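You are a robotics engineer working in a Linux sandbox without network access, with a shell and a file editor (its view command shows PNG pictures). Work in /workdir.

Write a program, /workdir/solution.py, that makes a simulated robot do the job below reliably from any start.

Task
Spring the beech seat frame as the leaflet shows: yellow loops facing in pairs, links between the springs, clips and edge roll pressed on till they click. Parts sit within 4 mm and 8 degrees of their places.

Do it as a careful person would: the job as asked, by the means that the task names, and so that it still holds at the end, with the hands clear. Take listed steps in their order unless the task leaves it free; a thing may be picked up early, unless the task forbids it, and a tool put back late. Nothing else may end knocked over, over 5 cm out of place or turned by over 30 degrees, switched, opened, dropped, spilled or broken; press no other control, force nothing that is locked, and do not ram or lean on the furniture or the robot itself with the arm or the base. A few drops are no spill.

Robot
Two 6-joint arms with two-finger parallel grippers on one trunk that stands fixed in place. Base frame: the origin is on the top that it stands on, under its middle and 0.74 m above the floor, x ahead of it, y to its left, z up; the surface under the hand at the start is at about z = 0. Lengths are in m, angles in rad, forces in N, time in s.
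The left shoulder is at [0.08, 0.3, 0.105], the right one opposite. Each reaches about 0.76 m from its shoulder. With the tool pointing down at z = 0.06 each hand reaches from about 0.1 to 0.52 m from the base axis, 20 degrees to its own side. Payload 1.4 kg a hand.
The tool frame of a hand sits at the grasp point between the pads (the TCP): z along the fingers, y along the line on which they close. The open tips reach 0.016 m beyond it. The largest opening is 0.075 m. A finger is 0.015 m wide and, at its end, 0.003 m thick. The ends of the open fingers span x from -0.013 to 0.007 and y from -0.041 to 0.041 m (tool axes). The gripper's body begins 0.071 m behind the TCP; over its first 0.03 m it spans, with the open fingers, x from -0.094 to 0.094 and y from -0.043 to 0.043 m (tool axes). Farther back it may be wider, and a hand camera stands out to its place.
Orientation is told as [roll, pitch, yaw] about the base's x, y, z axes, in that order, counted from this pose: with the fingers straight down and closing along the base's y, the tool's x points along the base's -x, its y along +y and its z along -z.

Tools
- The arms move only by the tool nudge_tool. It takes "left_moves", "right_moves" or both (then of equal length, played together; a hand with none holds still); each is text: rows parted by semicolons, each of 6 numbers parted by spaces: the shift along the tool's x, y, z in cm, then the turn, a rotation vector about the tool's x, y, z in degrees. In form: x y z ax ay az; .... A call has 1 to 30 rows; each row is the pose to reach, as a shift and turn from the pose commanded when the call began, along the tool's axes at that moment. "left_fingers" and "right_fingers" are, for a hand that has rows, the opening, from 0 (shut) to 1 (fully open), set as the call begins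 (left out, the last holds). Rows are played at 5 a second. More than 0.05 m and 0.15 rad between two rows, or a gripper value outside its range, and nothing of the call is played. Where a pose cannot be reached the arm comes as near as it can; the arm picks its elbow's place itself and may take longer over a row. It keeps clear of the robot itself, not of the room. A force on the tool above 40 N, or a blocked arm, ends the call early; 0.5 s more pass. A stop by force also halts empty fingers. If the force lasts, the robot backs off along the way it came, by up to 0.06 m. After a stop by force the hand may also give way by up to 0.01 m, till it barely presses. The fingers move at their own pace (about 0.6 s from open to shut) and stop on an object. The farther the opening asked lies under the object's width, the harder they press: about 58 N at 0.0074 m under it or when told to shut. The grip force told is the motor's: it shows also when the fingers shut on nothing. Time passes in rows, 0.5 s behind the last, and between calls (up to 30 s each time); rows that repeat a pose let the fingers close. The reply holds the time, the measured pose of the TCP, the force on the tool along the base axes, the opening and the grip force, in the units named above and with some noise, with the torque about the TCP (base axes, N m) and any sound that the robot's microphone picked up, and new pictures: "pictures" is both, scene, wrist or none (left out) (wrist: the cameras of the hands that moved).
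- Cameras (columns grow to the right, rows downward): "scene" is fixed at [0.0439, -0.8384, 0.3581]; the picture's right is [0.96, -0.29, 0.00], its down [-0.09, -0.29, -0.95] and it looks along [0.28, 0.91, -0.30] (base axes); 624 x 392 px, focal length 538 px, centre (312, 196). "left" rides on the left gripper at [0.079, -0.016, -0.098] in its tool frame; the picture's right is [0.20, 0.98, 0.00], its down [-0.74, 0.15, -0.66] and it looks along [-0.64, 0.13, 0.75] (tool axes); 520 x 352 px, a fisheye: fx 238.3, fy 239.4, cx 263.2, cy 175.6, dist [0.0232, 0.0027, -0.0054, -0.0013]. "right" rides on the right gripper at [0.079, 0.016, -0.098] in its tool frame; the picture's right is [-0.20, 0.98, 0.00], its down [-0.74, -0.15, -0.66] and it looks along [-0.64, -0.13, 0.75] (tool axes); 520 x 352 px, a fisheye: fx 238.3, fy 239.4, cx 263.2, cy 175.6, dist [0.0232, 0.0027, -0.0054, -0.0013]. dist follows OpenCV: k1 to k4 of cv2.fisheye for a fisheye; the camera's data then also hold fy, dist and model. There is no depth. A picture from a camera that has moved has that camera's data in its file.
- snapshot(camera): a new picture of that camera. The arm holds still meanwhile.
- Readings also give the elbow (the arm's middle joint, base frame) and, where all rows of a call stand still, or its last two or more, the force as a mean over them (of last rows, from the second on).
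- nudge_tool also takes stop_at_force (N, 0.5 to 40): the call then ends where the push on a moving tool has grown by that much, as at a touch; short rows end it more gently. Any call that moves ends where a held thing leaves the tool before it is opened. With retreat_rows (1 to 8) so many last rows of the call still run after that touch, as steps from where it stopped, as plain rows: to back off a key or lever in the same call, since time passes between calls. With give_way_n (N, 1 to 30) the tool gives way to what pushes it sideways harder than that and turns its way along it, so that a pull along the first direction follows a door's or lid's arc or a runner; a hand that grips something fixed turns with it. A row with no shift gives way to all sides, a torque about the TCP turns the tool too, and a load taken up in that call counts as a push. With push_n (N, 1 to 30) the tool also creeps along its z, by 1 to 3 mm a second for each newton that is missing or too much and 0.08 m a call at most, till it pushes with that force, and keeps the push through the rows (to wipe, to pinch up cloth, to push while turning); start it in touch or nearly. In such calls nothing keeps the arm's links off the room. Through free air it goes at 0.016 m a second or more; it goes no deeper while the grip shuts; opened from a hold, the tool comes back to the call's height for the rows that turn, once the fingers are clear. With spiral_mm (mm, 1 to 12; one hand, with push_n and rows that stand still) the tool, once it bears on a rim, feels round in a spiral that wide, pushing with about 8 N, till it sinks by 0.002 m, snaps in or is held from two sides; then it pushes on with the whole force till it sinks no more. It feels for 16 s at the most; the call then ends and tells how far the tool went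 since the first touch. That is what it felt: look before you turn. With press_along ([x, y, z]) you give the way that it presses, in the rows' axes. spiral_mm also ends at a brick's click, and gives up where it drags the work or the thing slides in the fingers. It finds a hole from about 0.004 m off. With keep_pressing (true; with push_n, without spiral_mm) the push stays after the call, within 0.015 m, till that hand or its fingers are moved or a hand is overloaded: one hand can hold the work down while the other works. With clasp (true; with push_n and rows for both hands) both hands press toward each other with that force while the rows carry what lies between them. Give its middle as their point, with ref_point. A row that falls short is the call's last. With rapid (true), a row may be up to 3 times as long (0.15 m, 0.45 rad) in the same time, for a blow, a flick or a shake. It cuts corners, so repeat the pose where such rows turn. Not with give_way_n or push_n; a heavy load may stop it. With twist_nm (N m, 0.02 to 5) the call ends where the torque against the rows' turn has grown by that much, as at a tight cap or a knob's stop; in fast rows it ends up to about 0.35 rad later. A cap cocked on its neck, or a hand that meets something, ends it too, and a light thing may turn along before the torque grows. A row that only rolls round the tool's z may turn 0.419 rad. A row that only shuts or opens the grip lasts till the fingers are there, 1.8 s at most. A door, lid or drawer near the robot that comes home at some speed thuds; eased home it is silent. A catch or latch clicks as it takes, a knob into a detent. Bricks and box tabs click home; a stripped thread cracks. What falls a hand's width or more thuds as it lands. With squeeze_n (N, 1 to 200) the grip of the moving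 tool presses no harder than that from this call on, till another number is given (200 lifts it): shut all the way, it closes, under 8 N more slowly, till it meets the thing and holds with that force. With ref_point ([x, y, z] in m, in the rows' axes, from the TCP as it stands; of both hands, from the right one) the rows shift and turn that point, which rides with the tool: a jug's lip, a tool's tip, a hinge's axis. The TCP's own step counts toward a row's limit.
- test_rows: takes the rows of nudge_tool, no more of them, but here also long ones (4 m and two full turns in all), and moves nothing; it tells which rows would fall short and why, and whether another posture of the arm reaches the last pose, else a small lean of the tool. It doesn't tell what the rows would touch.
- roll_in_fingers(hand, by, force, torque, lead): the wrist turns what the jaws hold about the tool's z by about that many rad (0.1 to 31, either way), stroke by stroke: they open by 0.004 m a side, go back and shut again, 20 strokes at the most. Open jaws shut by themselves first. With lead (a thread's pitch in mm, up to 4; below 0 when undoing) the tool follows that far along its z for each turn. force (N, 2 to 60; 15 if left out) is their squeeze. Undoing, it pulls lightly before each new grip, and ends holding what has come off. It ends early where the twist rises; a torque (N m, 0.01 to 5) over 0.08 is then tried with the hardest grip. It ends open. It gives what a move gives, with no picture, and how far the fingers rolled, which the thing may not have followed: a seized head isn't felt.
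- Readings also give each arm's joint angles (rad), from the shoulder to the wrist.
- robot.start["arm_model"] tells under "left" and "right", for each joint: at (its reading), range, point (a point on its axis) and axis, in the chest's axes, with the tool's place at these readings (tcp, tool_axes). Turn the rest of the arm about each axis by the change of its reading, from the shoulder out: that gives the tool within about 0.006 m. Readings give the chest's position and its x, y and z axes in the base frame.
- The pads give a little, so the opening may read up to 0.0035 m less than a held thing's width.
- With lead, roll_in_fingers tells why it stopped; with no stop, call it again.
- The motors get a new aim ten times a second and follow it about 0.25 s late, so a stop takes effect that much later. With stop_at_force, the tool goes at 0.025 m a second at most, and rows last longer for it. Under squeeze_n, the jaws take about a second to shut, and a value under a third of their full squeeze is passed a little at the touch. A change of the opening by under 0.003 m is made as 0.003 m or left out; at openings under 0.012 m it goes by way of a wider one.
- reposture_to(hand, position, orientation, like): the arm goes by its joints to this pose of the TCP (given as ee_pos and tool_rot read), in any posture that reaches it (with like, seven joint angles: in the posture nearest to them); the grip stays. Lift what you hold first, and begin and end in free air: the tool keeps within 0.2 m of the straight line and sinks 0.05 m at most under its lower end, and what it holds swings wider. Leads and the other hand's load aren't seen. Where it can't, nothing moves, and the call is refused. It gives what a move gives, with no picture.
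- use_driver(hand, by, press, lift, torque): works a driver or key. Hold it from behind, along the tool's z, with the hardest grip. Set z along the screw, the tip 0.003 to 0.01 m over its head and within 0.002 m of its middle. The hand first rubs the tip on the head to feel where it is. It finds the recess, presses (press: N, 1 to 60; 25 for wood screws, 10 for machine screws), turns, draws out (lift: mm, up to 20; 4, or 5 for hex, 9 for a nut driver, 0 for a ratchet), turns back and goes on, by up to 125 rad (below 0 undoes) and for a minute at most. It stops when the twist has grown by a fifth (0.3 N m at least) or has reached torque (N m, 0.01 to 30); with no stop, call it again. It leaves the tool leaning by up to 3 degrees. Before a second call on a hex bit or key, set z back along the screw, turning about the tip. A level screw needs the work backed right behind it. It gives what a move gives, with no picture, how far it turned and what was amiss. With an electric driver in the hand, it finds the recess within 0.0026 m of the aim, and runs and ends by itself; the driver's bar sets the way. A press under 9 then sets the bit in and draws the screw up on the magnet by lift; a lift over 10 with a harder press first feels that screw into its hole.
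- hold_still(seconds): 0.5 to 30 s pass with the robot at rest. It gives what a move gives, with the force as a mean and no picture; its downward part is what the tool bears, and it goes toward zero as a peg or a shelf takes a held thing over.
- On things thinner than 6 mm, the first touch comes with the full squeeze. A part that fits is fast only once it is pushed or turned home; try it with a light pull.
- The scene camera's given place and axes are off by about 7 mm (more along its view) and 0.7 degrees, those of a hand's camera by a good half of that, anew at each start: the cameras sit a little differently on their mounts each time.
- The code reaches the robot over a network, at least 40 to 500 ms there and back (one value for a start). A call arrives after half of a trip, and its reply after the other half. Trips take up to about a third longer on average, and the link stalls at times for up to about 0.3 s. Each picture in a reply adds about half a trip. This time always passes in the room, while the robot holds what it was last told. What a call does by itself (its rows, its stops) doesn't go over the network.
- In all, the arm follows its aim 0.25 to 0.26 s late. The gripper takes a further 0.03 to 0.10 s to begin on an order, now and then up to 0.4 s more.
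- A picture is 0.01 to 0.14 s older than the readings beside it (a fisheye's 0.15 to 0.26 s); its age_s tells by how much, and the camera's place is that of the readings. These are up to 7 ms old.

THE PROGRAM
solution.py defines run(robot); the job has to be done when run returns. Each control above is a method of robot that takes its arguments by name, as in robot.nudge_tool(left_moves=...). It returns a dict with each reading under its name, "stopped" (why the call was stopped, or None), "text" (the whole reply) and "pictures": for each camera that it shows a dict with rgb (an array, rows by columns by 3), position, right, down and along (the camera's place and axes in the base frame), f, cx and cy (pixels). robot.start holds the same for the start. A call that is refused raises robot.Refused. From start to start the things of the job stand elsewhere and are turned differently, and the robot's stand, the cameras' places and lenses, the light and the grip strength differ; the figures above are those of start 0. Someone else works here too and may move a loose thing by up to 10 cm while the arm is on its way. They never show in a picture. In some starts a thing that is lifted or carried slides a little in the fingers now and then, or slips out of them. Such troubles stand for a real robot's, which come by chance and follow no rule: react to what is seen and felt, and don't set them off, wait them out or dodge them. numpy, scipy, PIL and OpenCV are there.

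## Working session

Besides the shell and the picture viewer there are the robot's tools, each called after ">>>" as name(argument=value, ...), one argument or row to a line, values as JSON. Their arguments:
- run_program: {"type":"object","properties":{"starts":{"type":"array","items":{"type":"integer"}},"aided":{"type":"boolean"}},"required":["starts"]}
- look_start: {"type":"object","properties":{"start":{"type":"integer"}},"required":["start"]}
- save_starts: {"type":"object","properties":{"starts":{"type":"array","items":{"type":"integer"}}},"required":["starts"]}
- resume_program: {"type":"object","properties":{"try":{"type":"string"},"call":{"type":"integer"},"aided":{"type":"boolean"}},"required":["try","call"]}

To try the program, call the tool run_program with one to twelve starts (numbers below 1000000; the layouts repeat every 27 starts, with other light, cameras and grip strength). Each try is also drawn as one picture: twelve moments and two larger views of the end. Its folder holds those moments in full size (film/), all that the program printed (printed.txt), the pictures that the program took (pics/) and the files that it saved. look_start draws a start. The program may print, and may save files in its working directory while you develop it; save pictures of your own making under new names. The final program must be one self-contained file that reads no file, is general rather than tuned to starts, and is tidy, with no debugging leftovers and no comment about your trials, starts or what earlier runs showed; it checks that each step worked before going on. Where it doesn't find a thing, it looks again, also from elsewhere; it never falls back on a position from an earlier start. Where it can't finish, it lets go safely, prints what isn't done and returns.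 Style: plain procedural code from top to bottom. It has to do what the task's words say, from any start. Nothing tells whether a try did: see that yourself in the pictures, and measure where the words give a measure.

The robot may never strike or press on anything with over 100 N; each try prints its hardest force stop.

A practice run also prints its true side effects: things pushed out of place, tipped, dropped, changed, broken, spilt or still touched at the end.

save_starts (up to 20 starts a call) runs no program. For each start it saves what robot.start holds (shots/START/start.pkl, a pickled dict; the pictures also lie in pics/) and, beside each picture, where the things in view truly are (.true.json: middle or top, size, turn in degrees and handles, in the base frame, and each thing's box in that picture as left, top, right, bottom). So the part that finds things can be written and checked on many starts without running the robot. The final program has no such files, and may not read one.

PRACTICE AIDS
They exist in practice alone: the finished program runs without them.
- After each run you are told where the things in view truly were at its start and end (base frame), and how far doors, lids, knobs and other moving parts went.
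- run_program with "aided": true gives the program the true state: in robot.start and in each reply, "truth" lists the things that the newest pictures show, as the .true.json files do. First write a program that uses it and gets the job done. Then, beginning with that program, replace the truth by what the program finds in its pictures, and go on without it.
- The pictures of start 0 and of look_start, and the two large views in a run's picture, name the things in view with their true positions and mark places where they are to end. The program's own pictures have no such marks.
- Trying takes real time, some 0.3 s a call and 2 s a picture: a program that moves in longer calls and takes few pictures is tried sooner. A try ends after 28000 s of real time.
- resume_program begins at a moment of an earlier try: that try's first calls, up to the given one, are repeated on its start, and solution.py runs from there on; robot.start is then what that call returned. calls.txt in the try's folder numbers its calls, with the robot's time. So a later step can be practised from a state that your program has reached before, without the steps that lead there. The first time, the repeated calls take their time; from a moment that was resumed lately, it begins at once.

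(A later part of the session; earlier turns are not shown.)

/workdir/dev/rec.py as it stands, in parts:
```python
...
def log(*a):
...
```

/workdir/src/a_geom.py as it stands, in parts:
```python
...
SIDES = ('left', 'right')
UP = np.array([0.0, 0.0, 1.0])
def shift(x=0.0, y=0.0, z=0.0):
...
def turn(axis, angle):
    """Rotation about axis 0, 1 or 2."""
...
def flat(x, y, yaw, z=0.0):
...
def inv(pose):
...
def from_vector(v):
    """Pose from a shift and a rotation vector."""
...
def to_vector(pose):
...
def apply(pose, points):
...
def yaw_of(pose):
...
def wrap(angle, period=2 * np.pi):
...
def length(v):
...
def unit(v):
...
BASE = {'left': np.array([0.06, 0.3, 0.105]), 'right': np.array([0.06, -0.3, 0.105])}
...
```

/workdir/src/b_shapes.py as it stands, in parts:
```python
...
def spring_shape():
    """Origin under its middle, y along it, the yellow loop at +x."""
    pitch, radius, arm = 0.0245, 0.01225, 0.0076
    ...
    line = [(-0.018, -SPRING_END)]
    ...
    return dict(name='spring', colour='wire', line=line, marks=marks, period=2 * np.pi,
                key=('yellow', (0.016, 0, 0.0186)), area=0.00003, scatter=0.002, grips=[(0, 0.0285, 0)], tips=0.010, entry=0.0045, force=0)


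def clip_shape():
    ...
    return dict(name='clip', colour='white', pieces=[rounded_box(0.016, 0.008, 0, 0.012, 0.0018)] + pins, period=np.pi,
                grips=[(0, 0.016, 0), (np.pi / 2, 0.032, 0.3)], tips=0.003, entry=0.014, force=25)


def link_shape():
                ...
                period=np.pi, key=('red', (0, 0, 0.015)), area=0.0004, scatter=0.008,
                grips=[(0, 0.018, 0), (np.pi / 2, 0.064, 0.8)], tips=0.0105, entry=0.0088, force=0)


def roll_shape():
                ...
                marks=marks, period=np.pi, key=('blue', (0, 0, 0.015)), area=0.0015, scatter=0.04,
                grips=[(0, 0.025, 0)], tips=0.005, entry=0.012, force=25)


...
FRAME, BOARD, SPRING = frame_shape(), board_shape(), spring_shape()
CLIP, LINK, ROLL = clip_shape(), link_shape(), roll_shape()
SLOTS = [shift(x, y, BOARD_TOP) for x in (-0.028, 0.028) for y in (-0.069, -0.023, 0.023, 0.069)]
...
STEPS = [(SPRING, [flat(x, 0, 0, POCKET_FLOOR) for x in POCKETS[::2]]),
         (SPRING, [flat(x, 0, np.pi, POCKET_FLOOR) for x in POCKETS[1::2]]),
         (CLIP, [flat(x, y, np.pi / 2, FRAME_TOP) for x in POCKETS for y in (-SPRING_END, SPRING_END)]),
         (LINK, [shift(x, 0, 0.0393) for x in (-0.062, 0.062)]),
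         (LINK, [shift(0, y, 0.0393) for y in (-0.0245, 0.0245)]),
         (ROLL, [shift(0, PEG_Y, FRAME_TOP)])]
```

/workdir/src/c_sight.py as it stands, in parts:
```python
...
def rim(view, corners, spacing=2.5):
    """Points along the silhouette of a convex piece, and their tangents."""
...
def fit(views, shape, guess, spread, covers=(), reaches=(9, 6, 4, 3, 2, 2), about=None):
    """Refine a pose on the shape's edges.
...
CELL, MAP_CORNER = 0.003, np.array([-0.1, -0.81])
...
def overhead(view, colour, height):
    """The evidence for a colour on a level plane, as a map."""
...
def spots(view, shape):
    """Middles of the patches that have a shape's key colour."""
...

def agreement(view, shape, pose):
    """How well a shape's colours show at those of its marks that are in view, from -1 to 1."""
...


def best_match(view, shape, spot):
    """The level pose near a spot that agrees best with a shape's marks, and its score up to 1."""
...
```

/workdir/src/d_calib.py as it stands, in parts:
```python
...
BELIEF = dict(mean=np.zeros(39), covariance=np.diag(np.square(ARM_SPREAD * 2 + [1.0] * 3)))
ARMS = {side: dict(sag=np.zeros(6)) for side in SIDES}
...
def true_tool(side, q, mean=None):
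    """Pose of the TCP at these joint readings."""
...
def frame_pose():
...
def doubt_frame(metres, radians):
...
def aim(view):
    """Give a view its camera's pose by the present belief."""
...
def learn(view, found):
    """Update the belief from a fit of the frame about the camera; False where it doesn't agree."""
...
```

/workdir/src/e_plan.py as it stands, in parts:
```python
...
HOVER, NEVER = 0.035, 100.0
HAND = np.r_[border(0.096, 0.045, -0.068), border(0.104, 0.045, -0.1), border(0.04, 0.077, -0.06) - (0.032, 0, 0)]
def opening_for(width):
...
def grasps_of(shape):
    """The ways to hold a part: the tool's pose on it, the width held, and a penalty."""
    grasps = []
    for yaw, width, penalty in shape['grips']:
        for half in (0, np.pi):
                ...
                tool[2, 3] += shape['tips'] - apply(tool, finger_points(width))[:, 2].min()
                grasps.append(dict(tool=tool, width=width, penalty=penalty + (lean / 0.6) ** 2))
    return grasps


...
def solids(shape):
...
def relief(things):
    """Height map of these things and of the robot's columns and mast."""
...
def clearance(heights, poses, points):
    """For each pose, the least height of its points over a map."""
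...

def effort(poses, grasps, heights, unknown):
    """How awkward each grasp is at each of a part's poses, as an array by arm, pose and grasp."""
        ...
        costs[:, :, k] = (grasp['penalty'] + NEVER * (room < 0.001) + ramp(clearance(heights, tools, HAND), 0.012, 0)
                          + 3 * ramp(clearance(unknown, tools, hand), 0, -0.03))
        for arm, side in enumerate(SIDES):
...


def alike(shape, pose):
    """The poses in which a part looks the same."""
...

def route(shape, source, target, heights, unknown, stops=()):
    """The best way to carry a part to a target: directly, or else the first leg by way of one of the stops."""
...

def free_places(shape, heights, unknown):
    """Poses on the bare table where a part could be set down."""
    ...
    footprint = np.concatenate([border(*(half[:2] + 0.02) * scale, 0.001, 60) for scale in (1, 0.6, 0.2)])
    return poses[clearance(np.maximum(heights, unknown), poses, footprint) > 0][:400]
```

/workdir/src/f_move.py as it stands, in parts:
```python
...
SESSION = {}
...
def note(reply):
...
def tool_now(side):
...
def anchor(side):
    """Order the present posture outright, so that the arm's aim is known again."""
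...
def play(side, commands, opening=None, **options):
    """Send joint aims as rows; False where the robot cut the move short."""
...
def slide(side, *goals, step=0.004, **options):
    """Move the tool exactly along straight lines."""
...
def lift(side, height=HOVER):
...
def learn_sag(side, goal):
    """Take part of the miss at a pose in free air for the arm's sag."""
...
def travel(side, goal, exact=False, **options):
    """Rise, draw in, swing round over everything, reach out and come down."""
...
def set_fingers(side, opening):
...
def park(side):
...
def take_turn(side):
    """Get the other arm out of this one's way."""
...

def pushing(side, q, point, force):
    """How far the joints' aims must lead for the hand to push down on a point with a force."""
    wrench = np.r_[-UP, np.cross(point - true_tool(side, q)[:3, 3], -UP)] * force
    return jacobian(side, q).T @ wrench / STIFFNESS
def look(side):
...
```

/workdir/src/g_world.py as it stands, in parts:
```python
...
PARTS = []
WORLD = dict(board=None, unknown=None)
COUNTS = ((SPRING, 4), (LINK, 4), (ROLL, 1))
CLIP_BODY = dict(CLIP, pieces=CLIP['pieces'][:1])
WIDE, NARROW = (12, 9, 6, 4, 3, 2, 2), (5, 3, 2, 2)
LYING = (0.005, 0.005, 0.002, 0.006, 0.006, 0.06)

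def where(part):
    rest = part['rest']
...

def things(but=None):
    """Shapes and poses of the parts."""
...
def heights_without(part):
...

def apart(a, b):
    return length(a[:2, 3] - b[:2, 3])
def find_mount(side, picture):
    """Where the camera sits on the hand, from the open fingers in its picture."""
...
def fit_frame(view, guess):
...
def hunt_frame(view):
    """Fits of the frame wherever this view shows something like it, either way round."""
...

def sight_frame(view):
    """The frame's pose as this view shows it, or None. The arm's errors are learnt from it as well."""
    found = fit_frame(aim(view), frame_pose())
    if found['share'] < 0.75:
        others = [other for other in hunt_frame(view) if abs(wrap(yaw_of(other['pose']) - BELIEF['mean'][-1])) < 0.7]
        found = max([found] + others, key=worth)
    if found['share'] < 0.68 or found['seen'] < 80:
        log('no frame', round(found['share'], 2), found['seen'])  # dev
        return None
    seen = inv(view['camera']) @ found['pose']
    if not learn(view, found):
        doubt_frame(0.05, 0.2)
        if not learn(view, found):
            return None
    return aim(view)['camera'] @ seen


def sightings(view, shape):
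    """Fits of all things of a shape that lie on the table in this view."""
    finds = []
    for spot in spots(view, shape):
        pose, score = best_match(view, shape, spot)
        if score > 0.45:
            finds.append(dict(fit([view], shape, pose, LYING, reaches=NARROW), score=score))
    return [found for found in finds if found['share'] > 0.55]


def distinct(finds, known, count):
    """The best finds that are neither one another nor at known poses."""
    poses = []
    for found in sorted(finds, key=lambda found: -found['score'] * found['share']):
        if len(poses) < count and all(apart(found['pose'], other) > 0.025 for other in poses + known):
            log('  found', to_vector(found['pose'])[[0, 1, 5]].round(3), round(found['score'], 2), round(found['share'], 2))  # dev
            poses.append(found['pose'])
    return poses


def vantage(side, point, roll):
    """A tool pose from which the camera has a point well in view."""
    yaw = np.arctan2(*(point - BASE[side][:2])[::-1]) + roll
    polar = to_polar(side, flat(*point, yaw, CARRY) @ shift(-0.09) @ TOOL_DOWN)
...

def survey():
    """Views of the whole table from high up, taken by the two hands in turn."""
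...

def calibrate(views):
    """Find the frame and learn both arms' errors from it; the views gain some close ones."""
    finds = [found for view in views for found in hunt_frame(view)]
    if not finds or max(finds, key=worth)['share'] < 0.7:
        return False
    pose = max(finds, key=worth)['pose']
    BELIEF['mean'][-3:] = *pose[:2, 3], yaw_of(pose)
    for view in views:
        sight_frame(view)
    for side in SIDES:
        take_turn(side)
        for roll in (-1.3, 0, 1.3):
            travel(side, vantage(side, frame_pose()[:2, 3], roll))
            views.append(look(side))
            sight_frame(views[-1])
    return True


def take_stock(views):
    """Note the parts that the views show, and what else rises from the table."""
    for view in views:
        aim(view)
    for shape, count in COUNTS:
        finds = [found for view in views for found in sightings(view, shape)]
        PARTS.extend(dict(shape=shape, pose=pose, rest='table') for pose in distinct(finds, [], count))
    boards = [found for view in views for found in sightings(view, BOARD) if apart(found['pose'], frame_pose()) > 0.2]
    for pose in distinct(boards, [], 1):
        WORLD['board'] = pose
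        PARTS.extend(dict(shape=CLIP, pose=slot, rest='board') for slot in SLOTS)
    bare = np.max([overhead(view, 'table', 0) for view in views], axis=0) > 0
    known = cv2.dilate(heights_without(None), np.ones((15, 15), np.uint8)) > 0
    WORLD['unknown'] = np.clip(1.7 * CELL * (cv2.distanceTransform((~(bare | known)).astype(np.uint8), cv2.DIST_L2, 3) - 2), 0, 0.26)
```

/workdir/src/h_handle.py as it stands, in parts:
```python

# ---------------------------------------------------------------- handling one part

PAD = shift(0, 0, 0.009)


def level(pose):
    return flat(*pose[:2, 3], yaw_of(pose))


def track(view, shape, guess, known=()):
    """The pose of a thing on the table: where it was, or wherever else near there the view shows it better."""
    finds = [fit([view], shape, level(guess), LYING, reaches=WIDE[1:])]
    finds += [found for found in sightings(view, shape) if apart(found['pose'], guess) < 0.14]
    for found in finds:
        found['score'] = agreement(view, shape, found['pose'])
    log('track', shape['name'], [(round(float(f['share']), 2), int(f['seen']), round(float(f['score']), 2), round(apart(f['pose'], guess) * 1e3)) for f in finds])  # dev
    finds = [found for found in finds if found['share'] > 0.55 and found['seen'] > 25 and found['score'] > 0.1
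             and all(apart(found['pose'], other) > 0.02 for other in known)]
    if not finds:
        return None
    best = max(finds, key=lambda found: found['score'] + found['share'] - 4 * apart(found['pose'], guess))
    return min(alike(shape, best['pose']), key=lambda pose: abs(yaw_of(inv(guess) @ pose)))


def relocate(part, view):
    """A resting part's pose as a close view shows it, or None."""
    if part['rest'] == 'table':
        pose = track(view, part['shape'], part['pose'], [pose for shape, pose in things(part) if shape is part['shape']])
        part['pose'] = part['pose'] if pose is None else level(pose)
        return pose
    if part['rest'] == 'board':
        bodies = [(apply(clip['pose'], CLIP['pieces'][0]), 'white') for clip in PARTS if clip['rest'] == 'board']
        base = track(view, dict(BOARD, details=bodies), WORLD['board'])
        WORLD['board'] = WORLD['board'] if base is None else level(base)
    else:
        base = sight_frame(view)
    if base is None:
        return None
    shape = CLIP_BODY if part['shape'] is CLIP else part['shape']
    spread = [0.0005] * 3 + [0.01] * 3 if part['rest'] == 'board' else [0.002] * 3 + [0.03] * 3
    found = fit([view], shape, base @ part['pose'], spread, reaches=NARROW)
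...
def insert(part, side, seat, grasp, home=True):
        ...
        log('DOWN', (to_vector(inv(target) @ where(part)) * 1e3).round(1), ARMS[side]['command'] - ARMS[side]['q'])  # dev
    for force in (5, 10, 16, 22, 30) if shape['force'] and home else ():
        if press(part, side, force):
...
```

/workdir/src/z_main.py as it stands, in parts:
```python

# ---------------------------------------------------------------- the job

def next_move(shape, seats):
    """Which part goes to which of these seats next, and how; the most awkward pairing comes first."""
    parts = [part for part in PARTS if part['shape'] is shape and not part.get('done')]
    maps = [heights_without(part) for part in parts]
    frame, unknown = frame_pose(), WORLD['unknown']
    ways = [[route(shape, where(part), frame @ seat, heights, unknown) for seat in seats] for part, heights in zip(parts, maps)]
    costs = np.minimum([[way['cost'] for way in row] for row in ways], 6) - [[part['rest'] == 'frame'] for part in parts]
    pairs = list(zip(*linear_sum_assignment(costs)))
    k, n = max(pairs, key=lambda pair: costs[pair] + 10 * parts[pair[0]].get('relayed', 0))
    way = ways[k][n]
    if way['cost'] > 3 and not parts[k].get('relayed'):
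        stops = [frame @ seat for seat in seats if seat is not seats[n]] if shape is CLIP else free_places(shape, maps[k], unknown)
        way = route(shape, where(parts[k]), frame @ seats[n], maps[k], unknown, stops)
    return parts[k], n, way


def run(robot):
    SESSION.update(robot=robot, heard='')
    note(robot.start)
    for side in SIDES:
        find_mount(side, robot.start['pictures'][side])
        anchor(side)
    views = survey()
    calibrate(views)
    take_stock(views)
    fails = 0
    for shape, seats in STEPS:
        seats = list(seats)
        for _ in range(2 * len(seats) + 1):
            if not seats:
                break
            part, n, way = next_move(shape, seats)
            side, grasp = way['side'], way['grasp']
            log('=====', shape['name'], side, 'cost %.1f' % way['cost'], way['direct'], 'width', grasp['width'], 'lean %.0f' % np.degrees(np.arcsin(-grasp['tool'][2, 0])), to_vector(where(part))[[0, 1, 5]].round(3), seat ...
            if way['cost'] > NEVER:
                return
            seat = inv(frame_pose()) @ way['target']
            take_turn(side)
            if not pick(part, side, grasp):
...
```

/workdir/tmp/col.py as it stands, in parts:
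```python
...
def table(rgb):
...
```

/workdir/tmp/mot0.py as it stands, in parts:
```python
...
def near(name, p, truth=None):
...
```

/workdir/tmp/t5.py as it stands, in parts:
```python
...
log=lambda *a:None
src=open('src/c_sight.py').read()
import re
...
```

View /workdir/tmp/m.png

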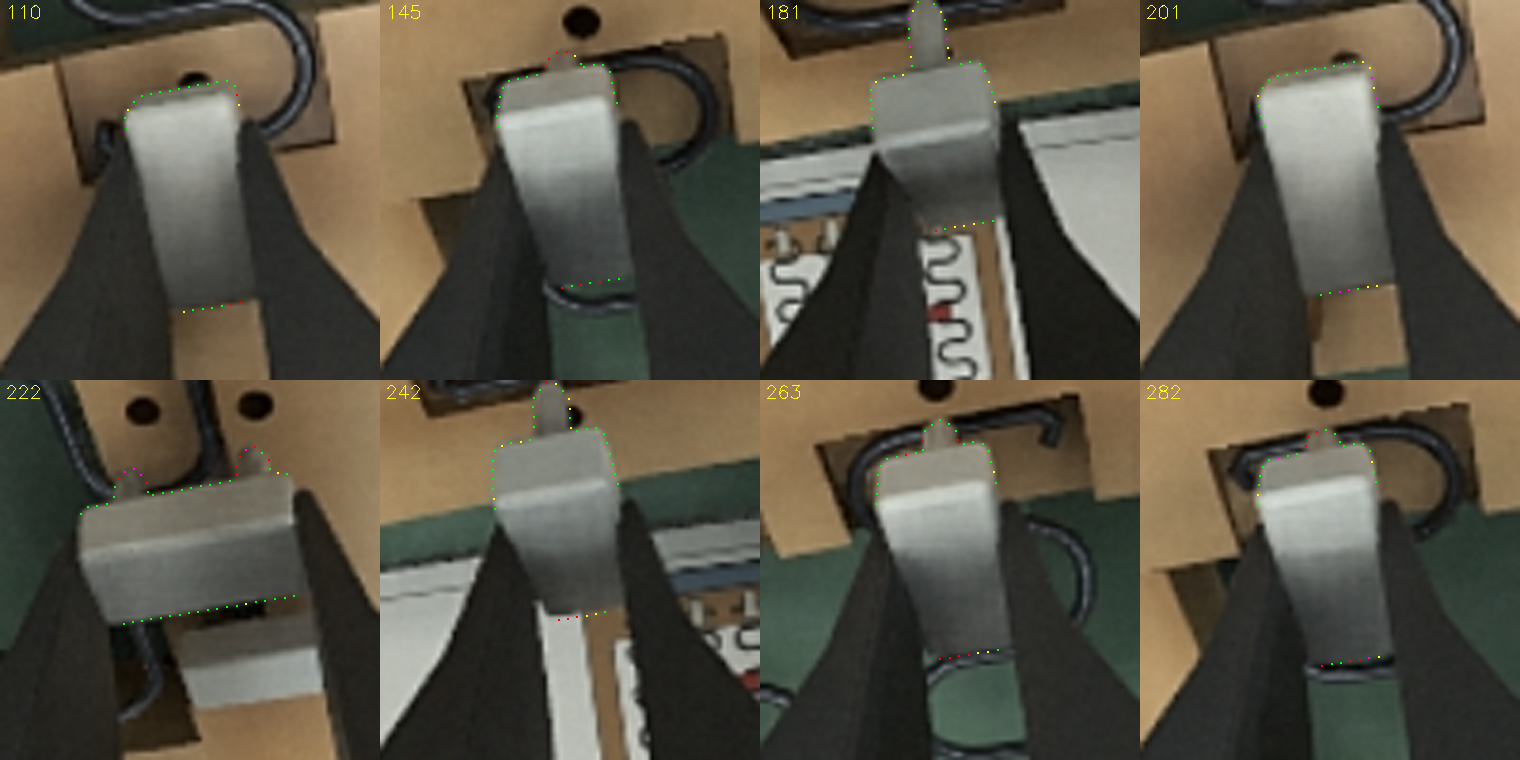

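```bash
cd /workdir; cp -r src tmp/src_v1; python3 - <<'E'
s=open('src/b_shapes.py').read()
s=s.replace("area=0.00003, scatter=0.002, grips=[(0, 0.0285, 0)], tips=0.010, entry=0.0045, force=0)","area=0.00003, scatter=0.002,\n                count=4, grips=[(0, 0.0285, 0)], tips=0.010, entry=0.0045, clicks=False)")
s=s.replace("grips=[(0, 0.016, 0), (np.pi / 2, 0.032, 0.3)], tips=0.003, entry=0.014, force=25)","count=8, grips=[(0, 0.016, 0), (np.pi / 2, 0.032, 0.3)], tips=0.003, entry=0.014, clicks=True)")
s=s.replace("grips=[(0, 0.018, 0), (np.pi / 2, 0.064, 0.8)], tips=0.0105, entry=0.0088, force=0)","count=4, grips=[(0, 0.018, 0), (np.pi / 2, 0.064, 0.8)], tips=0.0105, entry=0.0088, clicks=False)")
s=s.replace("grips=[(0, 0.025, 0)], tips=0.005, entry=0.012, force=25)","count=1, grips=[(0, 0.025, 0)], tips=0.005, entry=0.012, clicks=True)")
open('src/b_shapes.py','w').write(s)

s=open('src/e_plan.py').read()
a=s.index("def route("); b=s.index("def free_places")
s=s[:a]+s[b:]
s=s.replace("def effort(poses, grasps, heights, unknown):","def effort(poses, grasps, heights):").replace("def free_places(shape, heights, unknown):","def free_places(shape, heights):")
s=s.replace("clearance(unknown, tools, hand)","clearance(WORLD['unknown'], tools, hand)").replace("np.maximum(heights, unknown)","np.maximum(heights, WORLD['unknown'])")
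s=s.replace("""    grasps = []
    for yaw""","""    grasps, own = [], relief([(shape, shift(0.4))])
    for yaw""").replace("""                grasps.append(dict(tool=tool, width=width, penalty=penalty + (lean / 0.6) ** 2))""","""                if clearance(own, shift(0.4) @ tool, HAND) > -0.005:
                    grasps.append(dict(tool=tool, width=width, penalty=penalty + (lean / 0.6) ** 2))""")
open('src/e_plan.py','w').write(s)

s=open('src/g_world.py').read()
s=s.replace("COUNTS = ((SPRING, 4), (LINK, 4), (ROLL, 1))\n","")
a=s.index("def where("); b=s.index("def things")
s=s[:a]+'''def base_pose(rest):
    return tool_now(rest) if rest in SIDES else frame_pose() if rest == 'frame' else WORLD['board'] if rest == 'board' else np.eye(4)


def where(part):
    return base_pose(part['rest']) @ part['pose']


def parts_of(shape):
    return [part for part in PARTS if part['shape'] is shape]


def forget(part):
    PARTS[:] = [other for other in PARTS if other is not part]


'''+s[b:]
a=s.index("def sight_frame("); b=s.index("def vantage")
s=s[:a]+'''def sight_frame(view):
    """The frame's pose as this view shows it, or None. The arm's errors are learnt from it as well."""
    found = fit_frame(aim(view), frame_pose())
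    if found['share'] < 0.8:
        others = [other for other in hunt_frame(view) if abs(wrap(yaw_of(other['pose']) - BELIEF['mean'][-1])) < 1.0]
        found = max([found] + others, key=worth)
    if found['share'] < 0.68 or found['seen'] < 40:
        log('no frame', round(found['share'], 2), found['seen'])  # dev
        return None
    if not learn(view, found):
        if found['seen'] < 120:
            return None
        doubt_frame(0.05, 0.2)
        if not learn(view, found):
            return None
    return fit([aim(view)], FRAME, frame_pose(), [0.0007] * 3 + [0.003] * 3, things(), NARROW, about=view['camera'])['pose']


def sightings(view, shape):
    """Fits of all things of a shape that lie on the table in this view."""
    finds = []
    for spot in spots(view, shape):
        pose, score = best_match(view, shape, spot)
        if score > 0.45:
            finds.append(dict(fit([view], shape, pose, LYING, reaches=NARROW), score=score))
    return [found for found in finds if found['share'] > 0.55]


def nearest_alike(shape, pose, former):
    return min(alike(shape, pose), key=lambda pose: abs(yaw_of(inv(former) @ pose)))


def add_parts(views, shape):
    """Note those parts of a shape in these views that aren't known yet; True once all are."""
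    for found in sorted([found for view in views for found in sightings(view, shape)], key=lambda found: -found['score'] * found['share']):
        known = parts_of(shape)
        if len(known) < shape['count'] and all(apart(found['pose'], where(part)) > 0.022 for part in known):
            log('  found', shape['name'], to_vector(found['pose'])[[0, 1, 5]].round(3), round(found['score'], 2), round(found['share'], 2))  # dev
            PARTS.append(dict(shape=shape, pose=level(found['pose']), rest='table'))
    return len(parts_of(shape)) == shape['count']


def place_board(views):
    """Note where these views show the board with the clips; False where they don't."""
    finds = [found for view in views for found in sightings(view, BOARD) if apart(found['pose'], frame_pose()) > 0.18]
    if finds:
        pose = level(max(finds, key=lambda found: found['score'] * found['share'])['pose'])
        log('  found board', to_vector(pose)[[0, 1, 5]].round(3))  # dev
        if WORLD['board'] is None:
            PARTS.extend(dict(shape=CLIP, pose=slot, rest='board') for slot in SLOTS)
        WORLD['board'] = nearest_alike(BOARD, pose, pose if WORLD['board'] is None else WORLD['board'])
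    return bool(finds)


'''+s[b:]
s=s.replace("def apart(a, b):",'''def level(pose):
    return flat(*pose[:2, 3], yaw_of(pose))


def apart(a, b):''')
s=s.replace("def survey():",'''def look_around(pose):
    """Views of a place from two sides, then of the rest of the table, nearest places first."""
    grid = [flat(x, y, 0) for x in (0.25, 0.5) for y in np.linspace(-0.6, 0.6, 7)]
    for k, place in enumerate([pose, pose @ turn(2, np.pi / 2)] + sorted(grid, key=lambda place: apart(place, pose))):
        side = SIDES[int(place[1, 3] < 0)]
        heading = np.arctan2(*(place[:2, 3] - BASE[side][:2])[::-1])
        take_turn(side)
        travel(side, vantage(side, place[:2, 3], wrap(yaw_of(place) + np.pi / 2 - heading, np.pi) if k < 2 else 0), True)
        yield look(side)


def search(shape, near):
    """Look for the frame, the board or missing parts until they are found; False where they aren't."""
    log('SEARCH', shape['name'], near[:2, 3])  # dev
    for view in look_around(near):
        if sight_frame(view) is not None if shape is FRAME else place_board([view]) if shape is BOARD else add_parts([view], shape):
            return True
    return False


def survey():''')
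a=s.index("def calibrate(")
s=s[:a]+'''def calibrate(views):
    """Find the frame and learn both arms' errors from it; the views gain some close ones. False where there is no frame."""
    finds, more = [found for view in views for found in hunt_frame(view)], look_around(shift(0.35))
    while not any(found['share'] > 0.7 and found['seen'] > 150 for found in finds):
        view = next(more, None)
        if view is None:
            return False
        views.append(view)
        finds = hunt_frame(view)
    pose = max(finds, key=worth)['pose']
    BELIEF['mean'][-3:] = *pose[:2, 3], yaw_of(pose)
    for view in views:
        sight_frame(view)
    for side in SIDES:
        take_turn(side)
        for roll in (-1.3, 0, 1.3):
            travel(side, vantage(side, frame_pose()[:2, 3], roll))
            views.append(look(side))
            sight_frame(views[-1])
    return True


def take_stock(views):
    """Note the parts that the views show, and what else rises from the table."""
    views = [aim(view) for view in views]
    for shape in (SPRING, LINK, ROLL):
        add_parts(views, shape)
    place_board(views)
    bare = np.max([overhead(view, 'table', 0) for view in views], axis=0) > 0
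    known = cv2.dilate(heights_without(None), np.ones((15, 15), np.uint8)) > 0
    WORLD['unknown'] = np.clip(1.7 * CELL * (cv2.distanceTransform((~(bare | known)).astype(np.uint8), cv2.DIST_L2, 3) - 2), 0, 0.26)
'''
open('src/g_world.py','w').write(s)

open('src/h_handle.py','w').write('''

# ---------------------------------------------------------------- handling one part

PAD = shift(0, 0, 0.009)
OVER_ALL = 0.064
FEELERS = (0, 0, 0.002, -0.002, 0.0045, -0.0045, 0.007, -0.007)
PRESSES = (22, 29, 35)


def track(view, shape, guess, known=()):
    """The pose of a thing on the table: where it was, or wherever else near there the view shows it better."""
    spread = (0.0007, *LYING[1:]) if shape is ROLL else LYING
    finds = [fit([view], shape, guess, spread, reaches=WIDE[1:])]
    if finds[0]['share'] < 0.8:
        finds += [dict(found, share=found['share'] - 0.1) for found in sightings(view, shape) if apart(found['pose'], guess) < 0.14
                  and all(apart(found['pose'], other) > 0.022 for other in known) and shape is not ROLL]
    log('track', shape['name'], [(round(float(f['share']), 2), int(f['seen']), round(apart(f['pose'], guess) * 1e3)) for f in finds])  # dev
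    best = max(finds, key=lambda found: found['share'])
    return nearest_alike(shape, best['pose'], guess) if best['share'] > 0.6 and best['seen'] > 25 else None


def sight_base(rest, view):
    """The pose of the frame or of the board as a view shows it, or None."""
    if rest == 'frame':
        return sight_frame(view)
    bodies = [(apply(clip['pose'], CLIP['pieces'][0]), 'white') for clip in PARTS if clip['rest'] == 'board']
    pose = track(view, dict(BOARD, details=bodies), WORLD['board'])
    WORLD['board'] = WORLD['board'] if pose is None else level(pose)
    return pose


def relocate(part, view):
    """A resting part's pose as a close view shows it. Where it doesn't, None; what is amiss is then searched for or forgotten."""
    shape, rest = part['shape'], part['rest']
    if rest == 'table':
        pose = track(view, shape, part['pose'], [where(other) for other in parts_of(shape) if other is not part])
        if pose is None:
            forget(part)
            search(shape, part['pose'])
        else:
            part['pose'] = level(pose)
        return pose
    base = sight_base(rest, view)
    if base is None:
        search(FRAME if rest == 'frame' else BOARD, base_pose(rest))
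        return None
    spread = [0.0005] * 3 + [0.01] * 3 if rest == 'board' else [0.002] * 3 + [0.03] * 3
    found = fit([view], CLIP_BODY if shape is CLIP else shape, base @ part['pose'], spread, reaches=NARROW)
    log('relocate', round(found['share'], 2), found['seen'], (to_vector(inv(base @ part['pose']) @ found['pose']) * 1e3).round(1))  # dev
    if found['share'] < 0.45:
        return None
    if rest == 'frame':
        part['pose'] = inv(base) @ found['pose']
    return found['pose']


def holds(side, grasp):
    return -0.0045 < ARMS[side]['width'] - grasp['width'] < 0.002


def check_hold(part, view):
    """Bring the held part's pose in the hand up to date, also where it has slid."""
    shape, tool = part['shape'], view['tool']
    tilt = 0.05 if shape is SPRING else 0.008
    firm = fit([view], shape, tool @ part['gripped'], (0.0015, 0.0005, 0.0007, tilt, 0.02, 0.008), reaches=NARROW, about=tool @ PAD)
    slid = fit([view], shape, tool @ part['gripped'], (0.004, 0.0007, 0.004, 2 * tilt, 0.1, 0.015), reaches=(16, *WIDE), about=tool @ PAD)
    log('held', *[(round(float(f['share']), 2), int(f['seen']), (to_vector(inv(tool @ PAD) @ f['pose'] @ inv(part['gripped']) @ PAD) * 1e3).round(1).tolist()) for f in (firm, slid)][:1 + (slid['share'] > firm['share'] + 0.1)])  # dev
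    if slid['share'] > max(firm['share'] + 0.2, 0.55):
        part['pose'] = part['gripped'] = inv(tool) @ slid['pose']
    elif firm['share'] > 0.4:
        part['pose'] = inv(tool) @ firm['pose']


def let_go(side, grasp):
    set_fingers(side, min(grasp['width'] + 0.009, 0.075))
    lift(side)


def grip(part, side, grasp):
    """Shut the fingers on a part; False where it isn't to be had that way."""
    planned, opening = where(part), opening_for(grasp['width'])
    hover = shift(z=HOVER) @ planned @ grasp['tool']
    if not travel(side, hover, True, opening=opening):
        return False
    learn_sag(side, hover)
    pose = relocate(part, look(side))
    if pose is None or apart(pose, planned) > 0.012 or abs(yaw_of(inv(planned) @ pose)) > 0.2:
        return False
    arrived = slide(side, shift(z=0.02) @ pose @ grasp['tool'], pose @ grasp['tool'], step=0.005)
    off = to_vector(inv(PAD) @ inv(tool_now(side)) @ pose @ grasp['tool'] @ PAD)
    if not arrived or length(off[:3]) > 0.006:
        log('BLOCKED', (off * 1e3).round(1))  # dev
        lift(side)
        return False
    set_fingers(side, 0)
    log('GRIP', part['shape']['name'], side, 'off', (off * 1e3).round(1), 'width', ARMS[side]['width'])  # dev
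    if not holds(side, grasp):
        set_fingers(side, opening)
        lift(side)
        return False
    gripped = PAD @ from_vector(off * (1, 0, 1, 0, 1, 0)) @ inv(PAD) @ inv(grasp['tool'])
    part.update(rest=side, pose=gripped, gripped=gripped)
    return True


def misfit(shape, pose, target):
    """How far the part's ends stand from their places: sideways, and in height."""
    points = np.concatenate(solids(shape))
    ends = points[np.r_[points[:, :2].argmin(0), points[:, :2].argmax(0)]] * 0.7
    gaps = apply(pose, ends) - apply(target, ends)
    return length(gaps[:, :2]).max(), np.abs(gaps[:, 2]).max()


def in_seat(part, seat):
    gaps = [misfit(part['shape'], part['pose'], pose) for pose in alike(part['shape'], seat)]
    return part['rest'] == 'frame' and any(aside < 0.0035 and height < 0.003 for aside, height in gaps)


def insert(part, grasp, rest, seat):
    """Lower the held part into a seat on the frame or the board, feeling for it where it catches on the rim."""
    shape, side, hovering, feelers = part['shape'], part['rest'], None, list(FEELERS)
    entry, lowest, aimed = shape['entry'], np.concatenate(solids(shape))[:, 2].min(), None
    for _ in range(len(FEELERS) + 4):
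        target = base_pose(rest) @ seat
        if hovering is None or apart(target, hovering) > 0.015:
            hovering, aimed, hover = target, None, shift(z=OVER_ALL - target[2, 3] - lowest) @ target @ inv(part['pose'])
            if effort([target], [grasp], heights_without(part))[SIDES.index(side)].min() > NEVER or not travel(side, hover, True):
                return False
            learn_sag(side, hover)
        if not holds(side, grasp):
            return False
        view = look(side)
        base = sight_base(rest, view)
        if base is None:
            hovering = None
            if not search(FRAME if rest == 'frame' else BOARD, base_pose(rest)):
                return False
            take_turn(side)
            continue
        check_hold(part, view)
        target = base @ seat
        depth = target[2, 3] + entry - where(part)[2, 3]
        log('ALIGN depth %.1f' % (depth * 1e3), (to_vector(inv(target) @ where(part)) * 1e3).round(1))  # dev
        if aimed is not None and depth > min(0.0045, 0.62 * entry) and misfit(shape, where(part), aimed @ target)[0] < 0.0035:
            return entry < 0.008 or slide(side, aimed @ target @ inv(part['pose']), step=0.003)
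        if not feelers:
            break
        if apart(target, hovering) <= 0.015:
            aimed = shift(*feelers.pop(0) * unit(view['tool'][:3, 0] * (1, 1, 0)))
            goal = aimed @ target @ inv(part['pose'])
            rise = [shift(z=depth + 0.004) @ tool_now(side)] * int(depth > -0.003)
            slide(side, *rise, shift(z=entry + 0.004) @ goal, shift(z=max(entry - 0.008, -0.001)) @ goal, step=0.003)
    lift(side)
    return False


def press(part):
    """Push the held part straight down, ever harder until it clicks, and ease off again; False where it doesn't click."""
    side, SESSION['heard'] = part['rest'], ''
    start, lead, force = ARMS[side]['command'], pushing(side, ARMS[side]['q'], where(part)[:3, 3]), 0
    for harder in PRESSES:
        pushed = play(side, start + np.outer([*np.arange(harder, force, -4)[::-1], harder, harder], lead))
        log('PRESS', harder, SESSION['reply'].get(side + '_mean force'), 'z', round(where(part)[2, 3] * 1e3, 1))  # dev
        force = harder
        if not pushed or 'snap' in SESSION['heard']:
            break
    if pushed:
        play(side, start + np.outer((0.6 * force, 0.3 * force, 0), lead))
    return 'snap' in SESSION['heard']


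def release(part, grasp, rest):
    """Leave the held part on the frame, the board or the table."""
    side, pose = part['rest'], where(part)
    part.update(rest=rest, pose=level(pose) if rest == 'table' else inv(base_pose(rest)) @ pose)
    let_go(side, grasp)
    if rest == 'frame':
        doubt_frame(0.0007, 0.004)


def lay_down(part, grasp, place):
    side, lowest = part['rest'], np.concatenate(solids(part['shape']))[:, 2].min()
    if not travel(side, shift(z=0.04 - lowest) @ place @ inv(part['pose'])) or not holds(side, grasp):
        return False
    check_hold(part, look(side))
    slide(side, shift(z=-0.0005 - lowest) @ place @ inv(part['pose']), step=0.005)
    if holds(side, grasp):
        release(part, grasp, 'table')
    return part['rest'] == 'table'
''')

open('src/z_main.py','w').write('''

# ---------------------------------------------------------------- the job

def stops_for(part, heights):
    """Where a part can wait for another grasp: a clip in a free seat or slot, anything else on the table."""
    if part['shape'] is not CLIP:
        return [('table', pose) for pose in free_places(part['shape'], heights)]
    places = [('frame', seat) for shape, seats in STEPS if shape is CLIP for seat in seats] + [('board', slot) for slot in SLOTS]
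    return [(rest, pose) for rest, place in places for pose in alike(CLIP, place)
            if all(apart(where(clip), base_pose(rest) @ place) > 0.02 for clip in parts_of(CLIP))]


def route(part, grasps, heights, seat, stops=()):
    """The best way to bring a part to a seat: directly, or else the first leg by way of one of the stops."""
    ends = [('frame', pose) for pose in alike(part['shape'], seat)]
    places = ends + list(stops)
    costs = effort([where(part)] + [base_pose(rest) @ pose for rest, pose in places], grasps, heights)
    total = costs[:, :1] + costs[:, 1:] + np.reshape(part.get('shunned', 0), (2, 1, -1) if 'shunned' in part else ())
    onward = (costs[:, 1 + len(ends):] + costs[:, 1:1 + len(ends)].min(1, keepdims=True)).min((0, 2))
    total[:, len(ends):] += 2.5 + onward[:, None]
    arm, place, grasp = np.unravel_index(np.argmin(total), total.shape)
    return dict(cost=total.min(), side=SIDES[arm], grasp=grasps[grasp], place=places[place], direct=place < len(ends))


def next_move(shape, seats):
    """Which part goes to which of these seats next, and how. One that is on its way comes first, then the most awkward."""
    parts, grasps = [part for part in parts_of(shape) if 'seat' not in part], grasps_of(shape)
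    maps = [heights_without(part) for part in parts]
    ways = [[route(part, grasps, heights, seat) for seat in seats] for part, heights in zip(parts, maps)]
    costs = np.minimum([[way['cost'] for way in row] for row in ways], 6)
    for k, part in enumerate(parts):
        wanted = np.array([seat is part.get('bound') for seat in seats])
        costs[k] -= 20 * wanted
    pairs = list(zip(*linear_sum_assignment(costs)))
    k, n = max(pairs, key=lambda pair: (costs[pair] < -10, costs[pair]))
    way = ways[k][n]
    if way['cost'] > (NEVER if 'bound' in parts[k] else 3):
        way = route(parts[k], grasps, maps[k], seats[n], stops_for(parts[k], maps[k]))
    return parts[k], seats[n], way


def shun(part, side, grasp):
    """Make a grasp that has failed, and those much like it, less attractive."""
    grasps = grasps_of(part['shape'])
    alike_ones = [length(to_vector(inv(grasp['tool']) @ other['tool'])[3:]) < 0.2 for other in grasps]
    part['shunned'] = part.get('shunned', np.zeros((2, len(grasps)))) + 0.7 * np.outer([side == arm for arm in SIDES], alike_ones)


def set_down(part, grasp, rest, pose):
    if rest == 'table':
        return lay_down(part, grasp, pose)
    if insert(part, grasp, rest, pose):
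        release(part, grasp, rest)
    return part['rest'] == rest


def put_aside(part, grasp):
    """Get a part out of the hand that couldn't be brought where it should go. One that has slipped out is searched for."""
    side, heights = part['rest'], heights_without(part)
    for stops in (stops_for(part, heights), [('table', pose) for pose in free_places(part['shape'], heights)]):
        costs = effort([base_pose(rest) @ pose for rest, pose in stops], [grasp], heights)[SIDES.index(side), :, 0]
        for k in np.argsort(costs)[:2]:
            if holds(side, grasp) and costs[k] < NEVER and set_down(part, grasp, *stops[k]):
                return
    log('LOST', part['shape']['name'], where(part)[:3, 3], ARMS[side]['width'])  # dev
    forget(part)
    last = where(part)
    set_fingers(side, 0.075)
    search(part['shape'], level(last))


def advance(shape, seats):
    """Bring one part into one of the seats, or a stage nearer to it."""
    if shape is ROLL and parts_of(ROLL)[0]['rest'] == 'table' and not parts_of(ROLL)[0].pop('sighted', False):
        roll = parts_of(ROLL)[0]
        forget(roll)
        if not search(ROLL, roll['pose']):
            return
        parts_of(ROLL)[0].update({key: roll[key] for key in ('bound', 'shunned') if key in roll})
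    part, seat, way = next_move(shape, seats)
    side, grasp, (rest, pose) = way['side'], way['grasp'], way['place']
    log('=====', shape['name'], side, 'cost %.1f' % way['cost'], way['direct'], 'width', grasp['width'], 'lean %.0f' % np.degrees(np.arcsin(-grasp['tool'][2, 0])), to_vector(where(part))[[0, 1, 5]].round(3), seat[:2, 3])  # dev
    if way['cost'] > NEVER:
        return
    take_turn(side)
    seated = way['direct'] and in_seat(part, seat)
    if not grip(part, side, grasp):
        log('GRIP FAILED')  # dev
        return shun(part, side, grasp)
    part['bound'] = seat
    part.pop('shunned', None)
    if not seated:
        lift(side)
        if not (insert(part, grasp, rest, pose) if way['direct'] else set_down(part, grasp, rest, pose)):
            log('PLACING FAILED')  # dev
            return put_aside(part, grasp)
    if way['direct']:
        clicked = shape['clicks'] and press(part)
        release(part, grasp, 'frame')
        if clicked:
            part.update(seat=seat, pose=pose)
        elif relocate(part, look(side)) is not None and in_seat(part, seat) and not shape['clicks']:
            part.update(seat=seat)
        else:
            log('NOT HOME')  # dev


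def open_seats(seats):
    return [seat for seat in seats if not any(part.get('seat') is seat for part in PARTS)]


def fill(shape, seats):
    """Do one step of the leaflet; False where it can't be finished."""
    if len(parts_of(shape)) < shape['count']:
        search(BOARD if shape is CLIP else shape, where(parts_of(shape)[0]) if parts_of(shape) else frame_pose())
    for _ in range(2 * len(seats) + 6):
        if open_seats(seats) and any('seat' not in part for part in parts_of(shape)):
            advance(shape, open_seats(seats))
    return not open_seats(seats)


def run(robot):
    SESSION.update(robot=robot, heard='')
    note(robot.start)
    for side in SIDES:
        find_mount(side, robot.start['pictures'][side])
        anchor(side)
    views = survey()
    if calibrate(views):
        take_stock(views)
        for shape, seats in STEPS:
            if not fill(shape, seats):
                break
    for side in SIDES:
        park(side)
    for shape, seats in STEPS:
        for seat in open_seats(seats):
            print(f"Not done: the {shape['name']} at x = {seat[0, 3]:.3f}, y = {seat[1, 3]:.3f} on the frame.")
''')
s=open('src/f_move.py').read()
s=s.replace('''def pushing(side, q, point, force):
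    """How far the joints' aims must lead for the hand to push down on a point with a force."""
    wrench = np.r_[-UP, np.cross(point - true_tool(side, q)[:3, 3], -UP)] * force''','''def pushing(side, q, point):
    """How far the joints' aims must lead for the hand to push down on a point with one newton."""
    wrench = np.r_[-UP, np.cross(point - true_tool(side, q)[:3, 3], -UP)]''')
open('src/f_move.py','w').write(s)
s=open('src/c_sight.py').read()
a=s.index("def agreement"); b=s.index("def best_match")
open('src/c_sight.py','w').write(s[:a]+s[b:])
E
sed -i "s/\['force'\]/['clicks']/g" dev/fake.py; ./build.sh; (python3 dev/fake.py 0 & python3 dev/fake.py 1; wait); grep -E "FAILED|NOT HOME|LOST|SEARCH" /tmp/fake/[01]/log.txt
```

```text
layout 0 in place 17 of 17; picks 22 calls 368 pics 98 sim 877 s, cpu 44 s
Not done: the clip at x = -0.093, y = -0.110 on the frame.
Not done: the clip at x = -0.093, y = 0.110 on the frame.
Not done: the clip at x = -0.031, y = 0.110 on the frame.
Not done: the clip at x = 0.031, y = 0.110 on the frame.
Not done: the link at x = -0.062, y = 0.000 on the frame.
Not done: the link at x = 0.062, y = 0.000 on the frame.
Not done: the link at x = 0.000, y = -0.025 on the frame.
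Not done: the link at x = 0.000, y = 0.025 on the frame.
Not done: the edge roll at x = 0.000, y = -0.146 on the frame.
layout 1 in place 8 of 17; picks 28 calls 477 pics 120 sim 1023 s, cpu 54 s
/tmp/fake/0/log.txt:[104] NOT HOME
/tmp/fake/0/log.txt:[136] NOT HOME
/tmp/fake/0/log.txt:[184] NOT HOME
/tmp/fake/0/log.txt:[218] NOT HOME
/tmp/fake/0/log.txt:[330] SEARCH edge roll [ 0.4392 -0.1045]
/tmp/fake/0/log.txt:[352] NOT HOME
/tmp/fake/1/log.txt:[142] NOT HOME
/tmp/fake/1/log.txt:[208] NOT HOME
/tmp/fake/1/log.txt:[226] NOT HOME
/tmp/fake/1/log.txt:[243] NOT HOME
/tmp/fake/1/log.txt:[260] NOT HOME
/tmp/fake/1/log.txt:[277] NOT HOME
/tmp/fake/1/log.txt:[294] NOT HOME
/tmp/fake/1/log.txt:[311] NOT HOME
/tmp/fake/1/log.txt:[328] NOT HOME
/tmp/fake/1/log.txt:[345] NOT HOME
/tmp/fake/1/log.txt:[362] NOT HOME
/tmp/fake/1/log.txt:[379] NOT HOME
/tmp/fake/1/log.txt:[396] NOT HOME
/tmp/fake/1/log.txt:[413] NOT HOME
/tmp/fake/1/log.txt:[430] NOT HOME
/tmp/fake/1/log.txt:[447] NOT HOME
/tmp/fake/1/log.txt:[464] NOT HOME
/tmp/fake/1/log.txt:[475] NOT HOME
```

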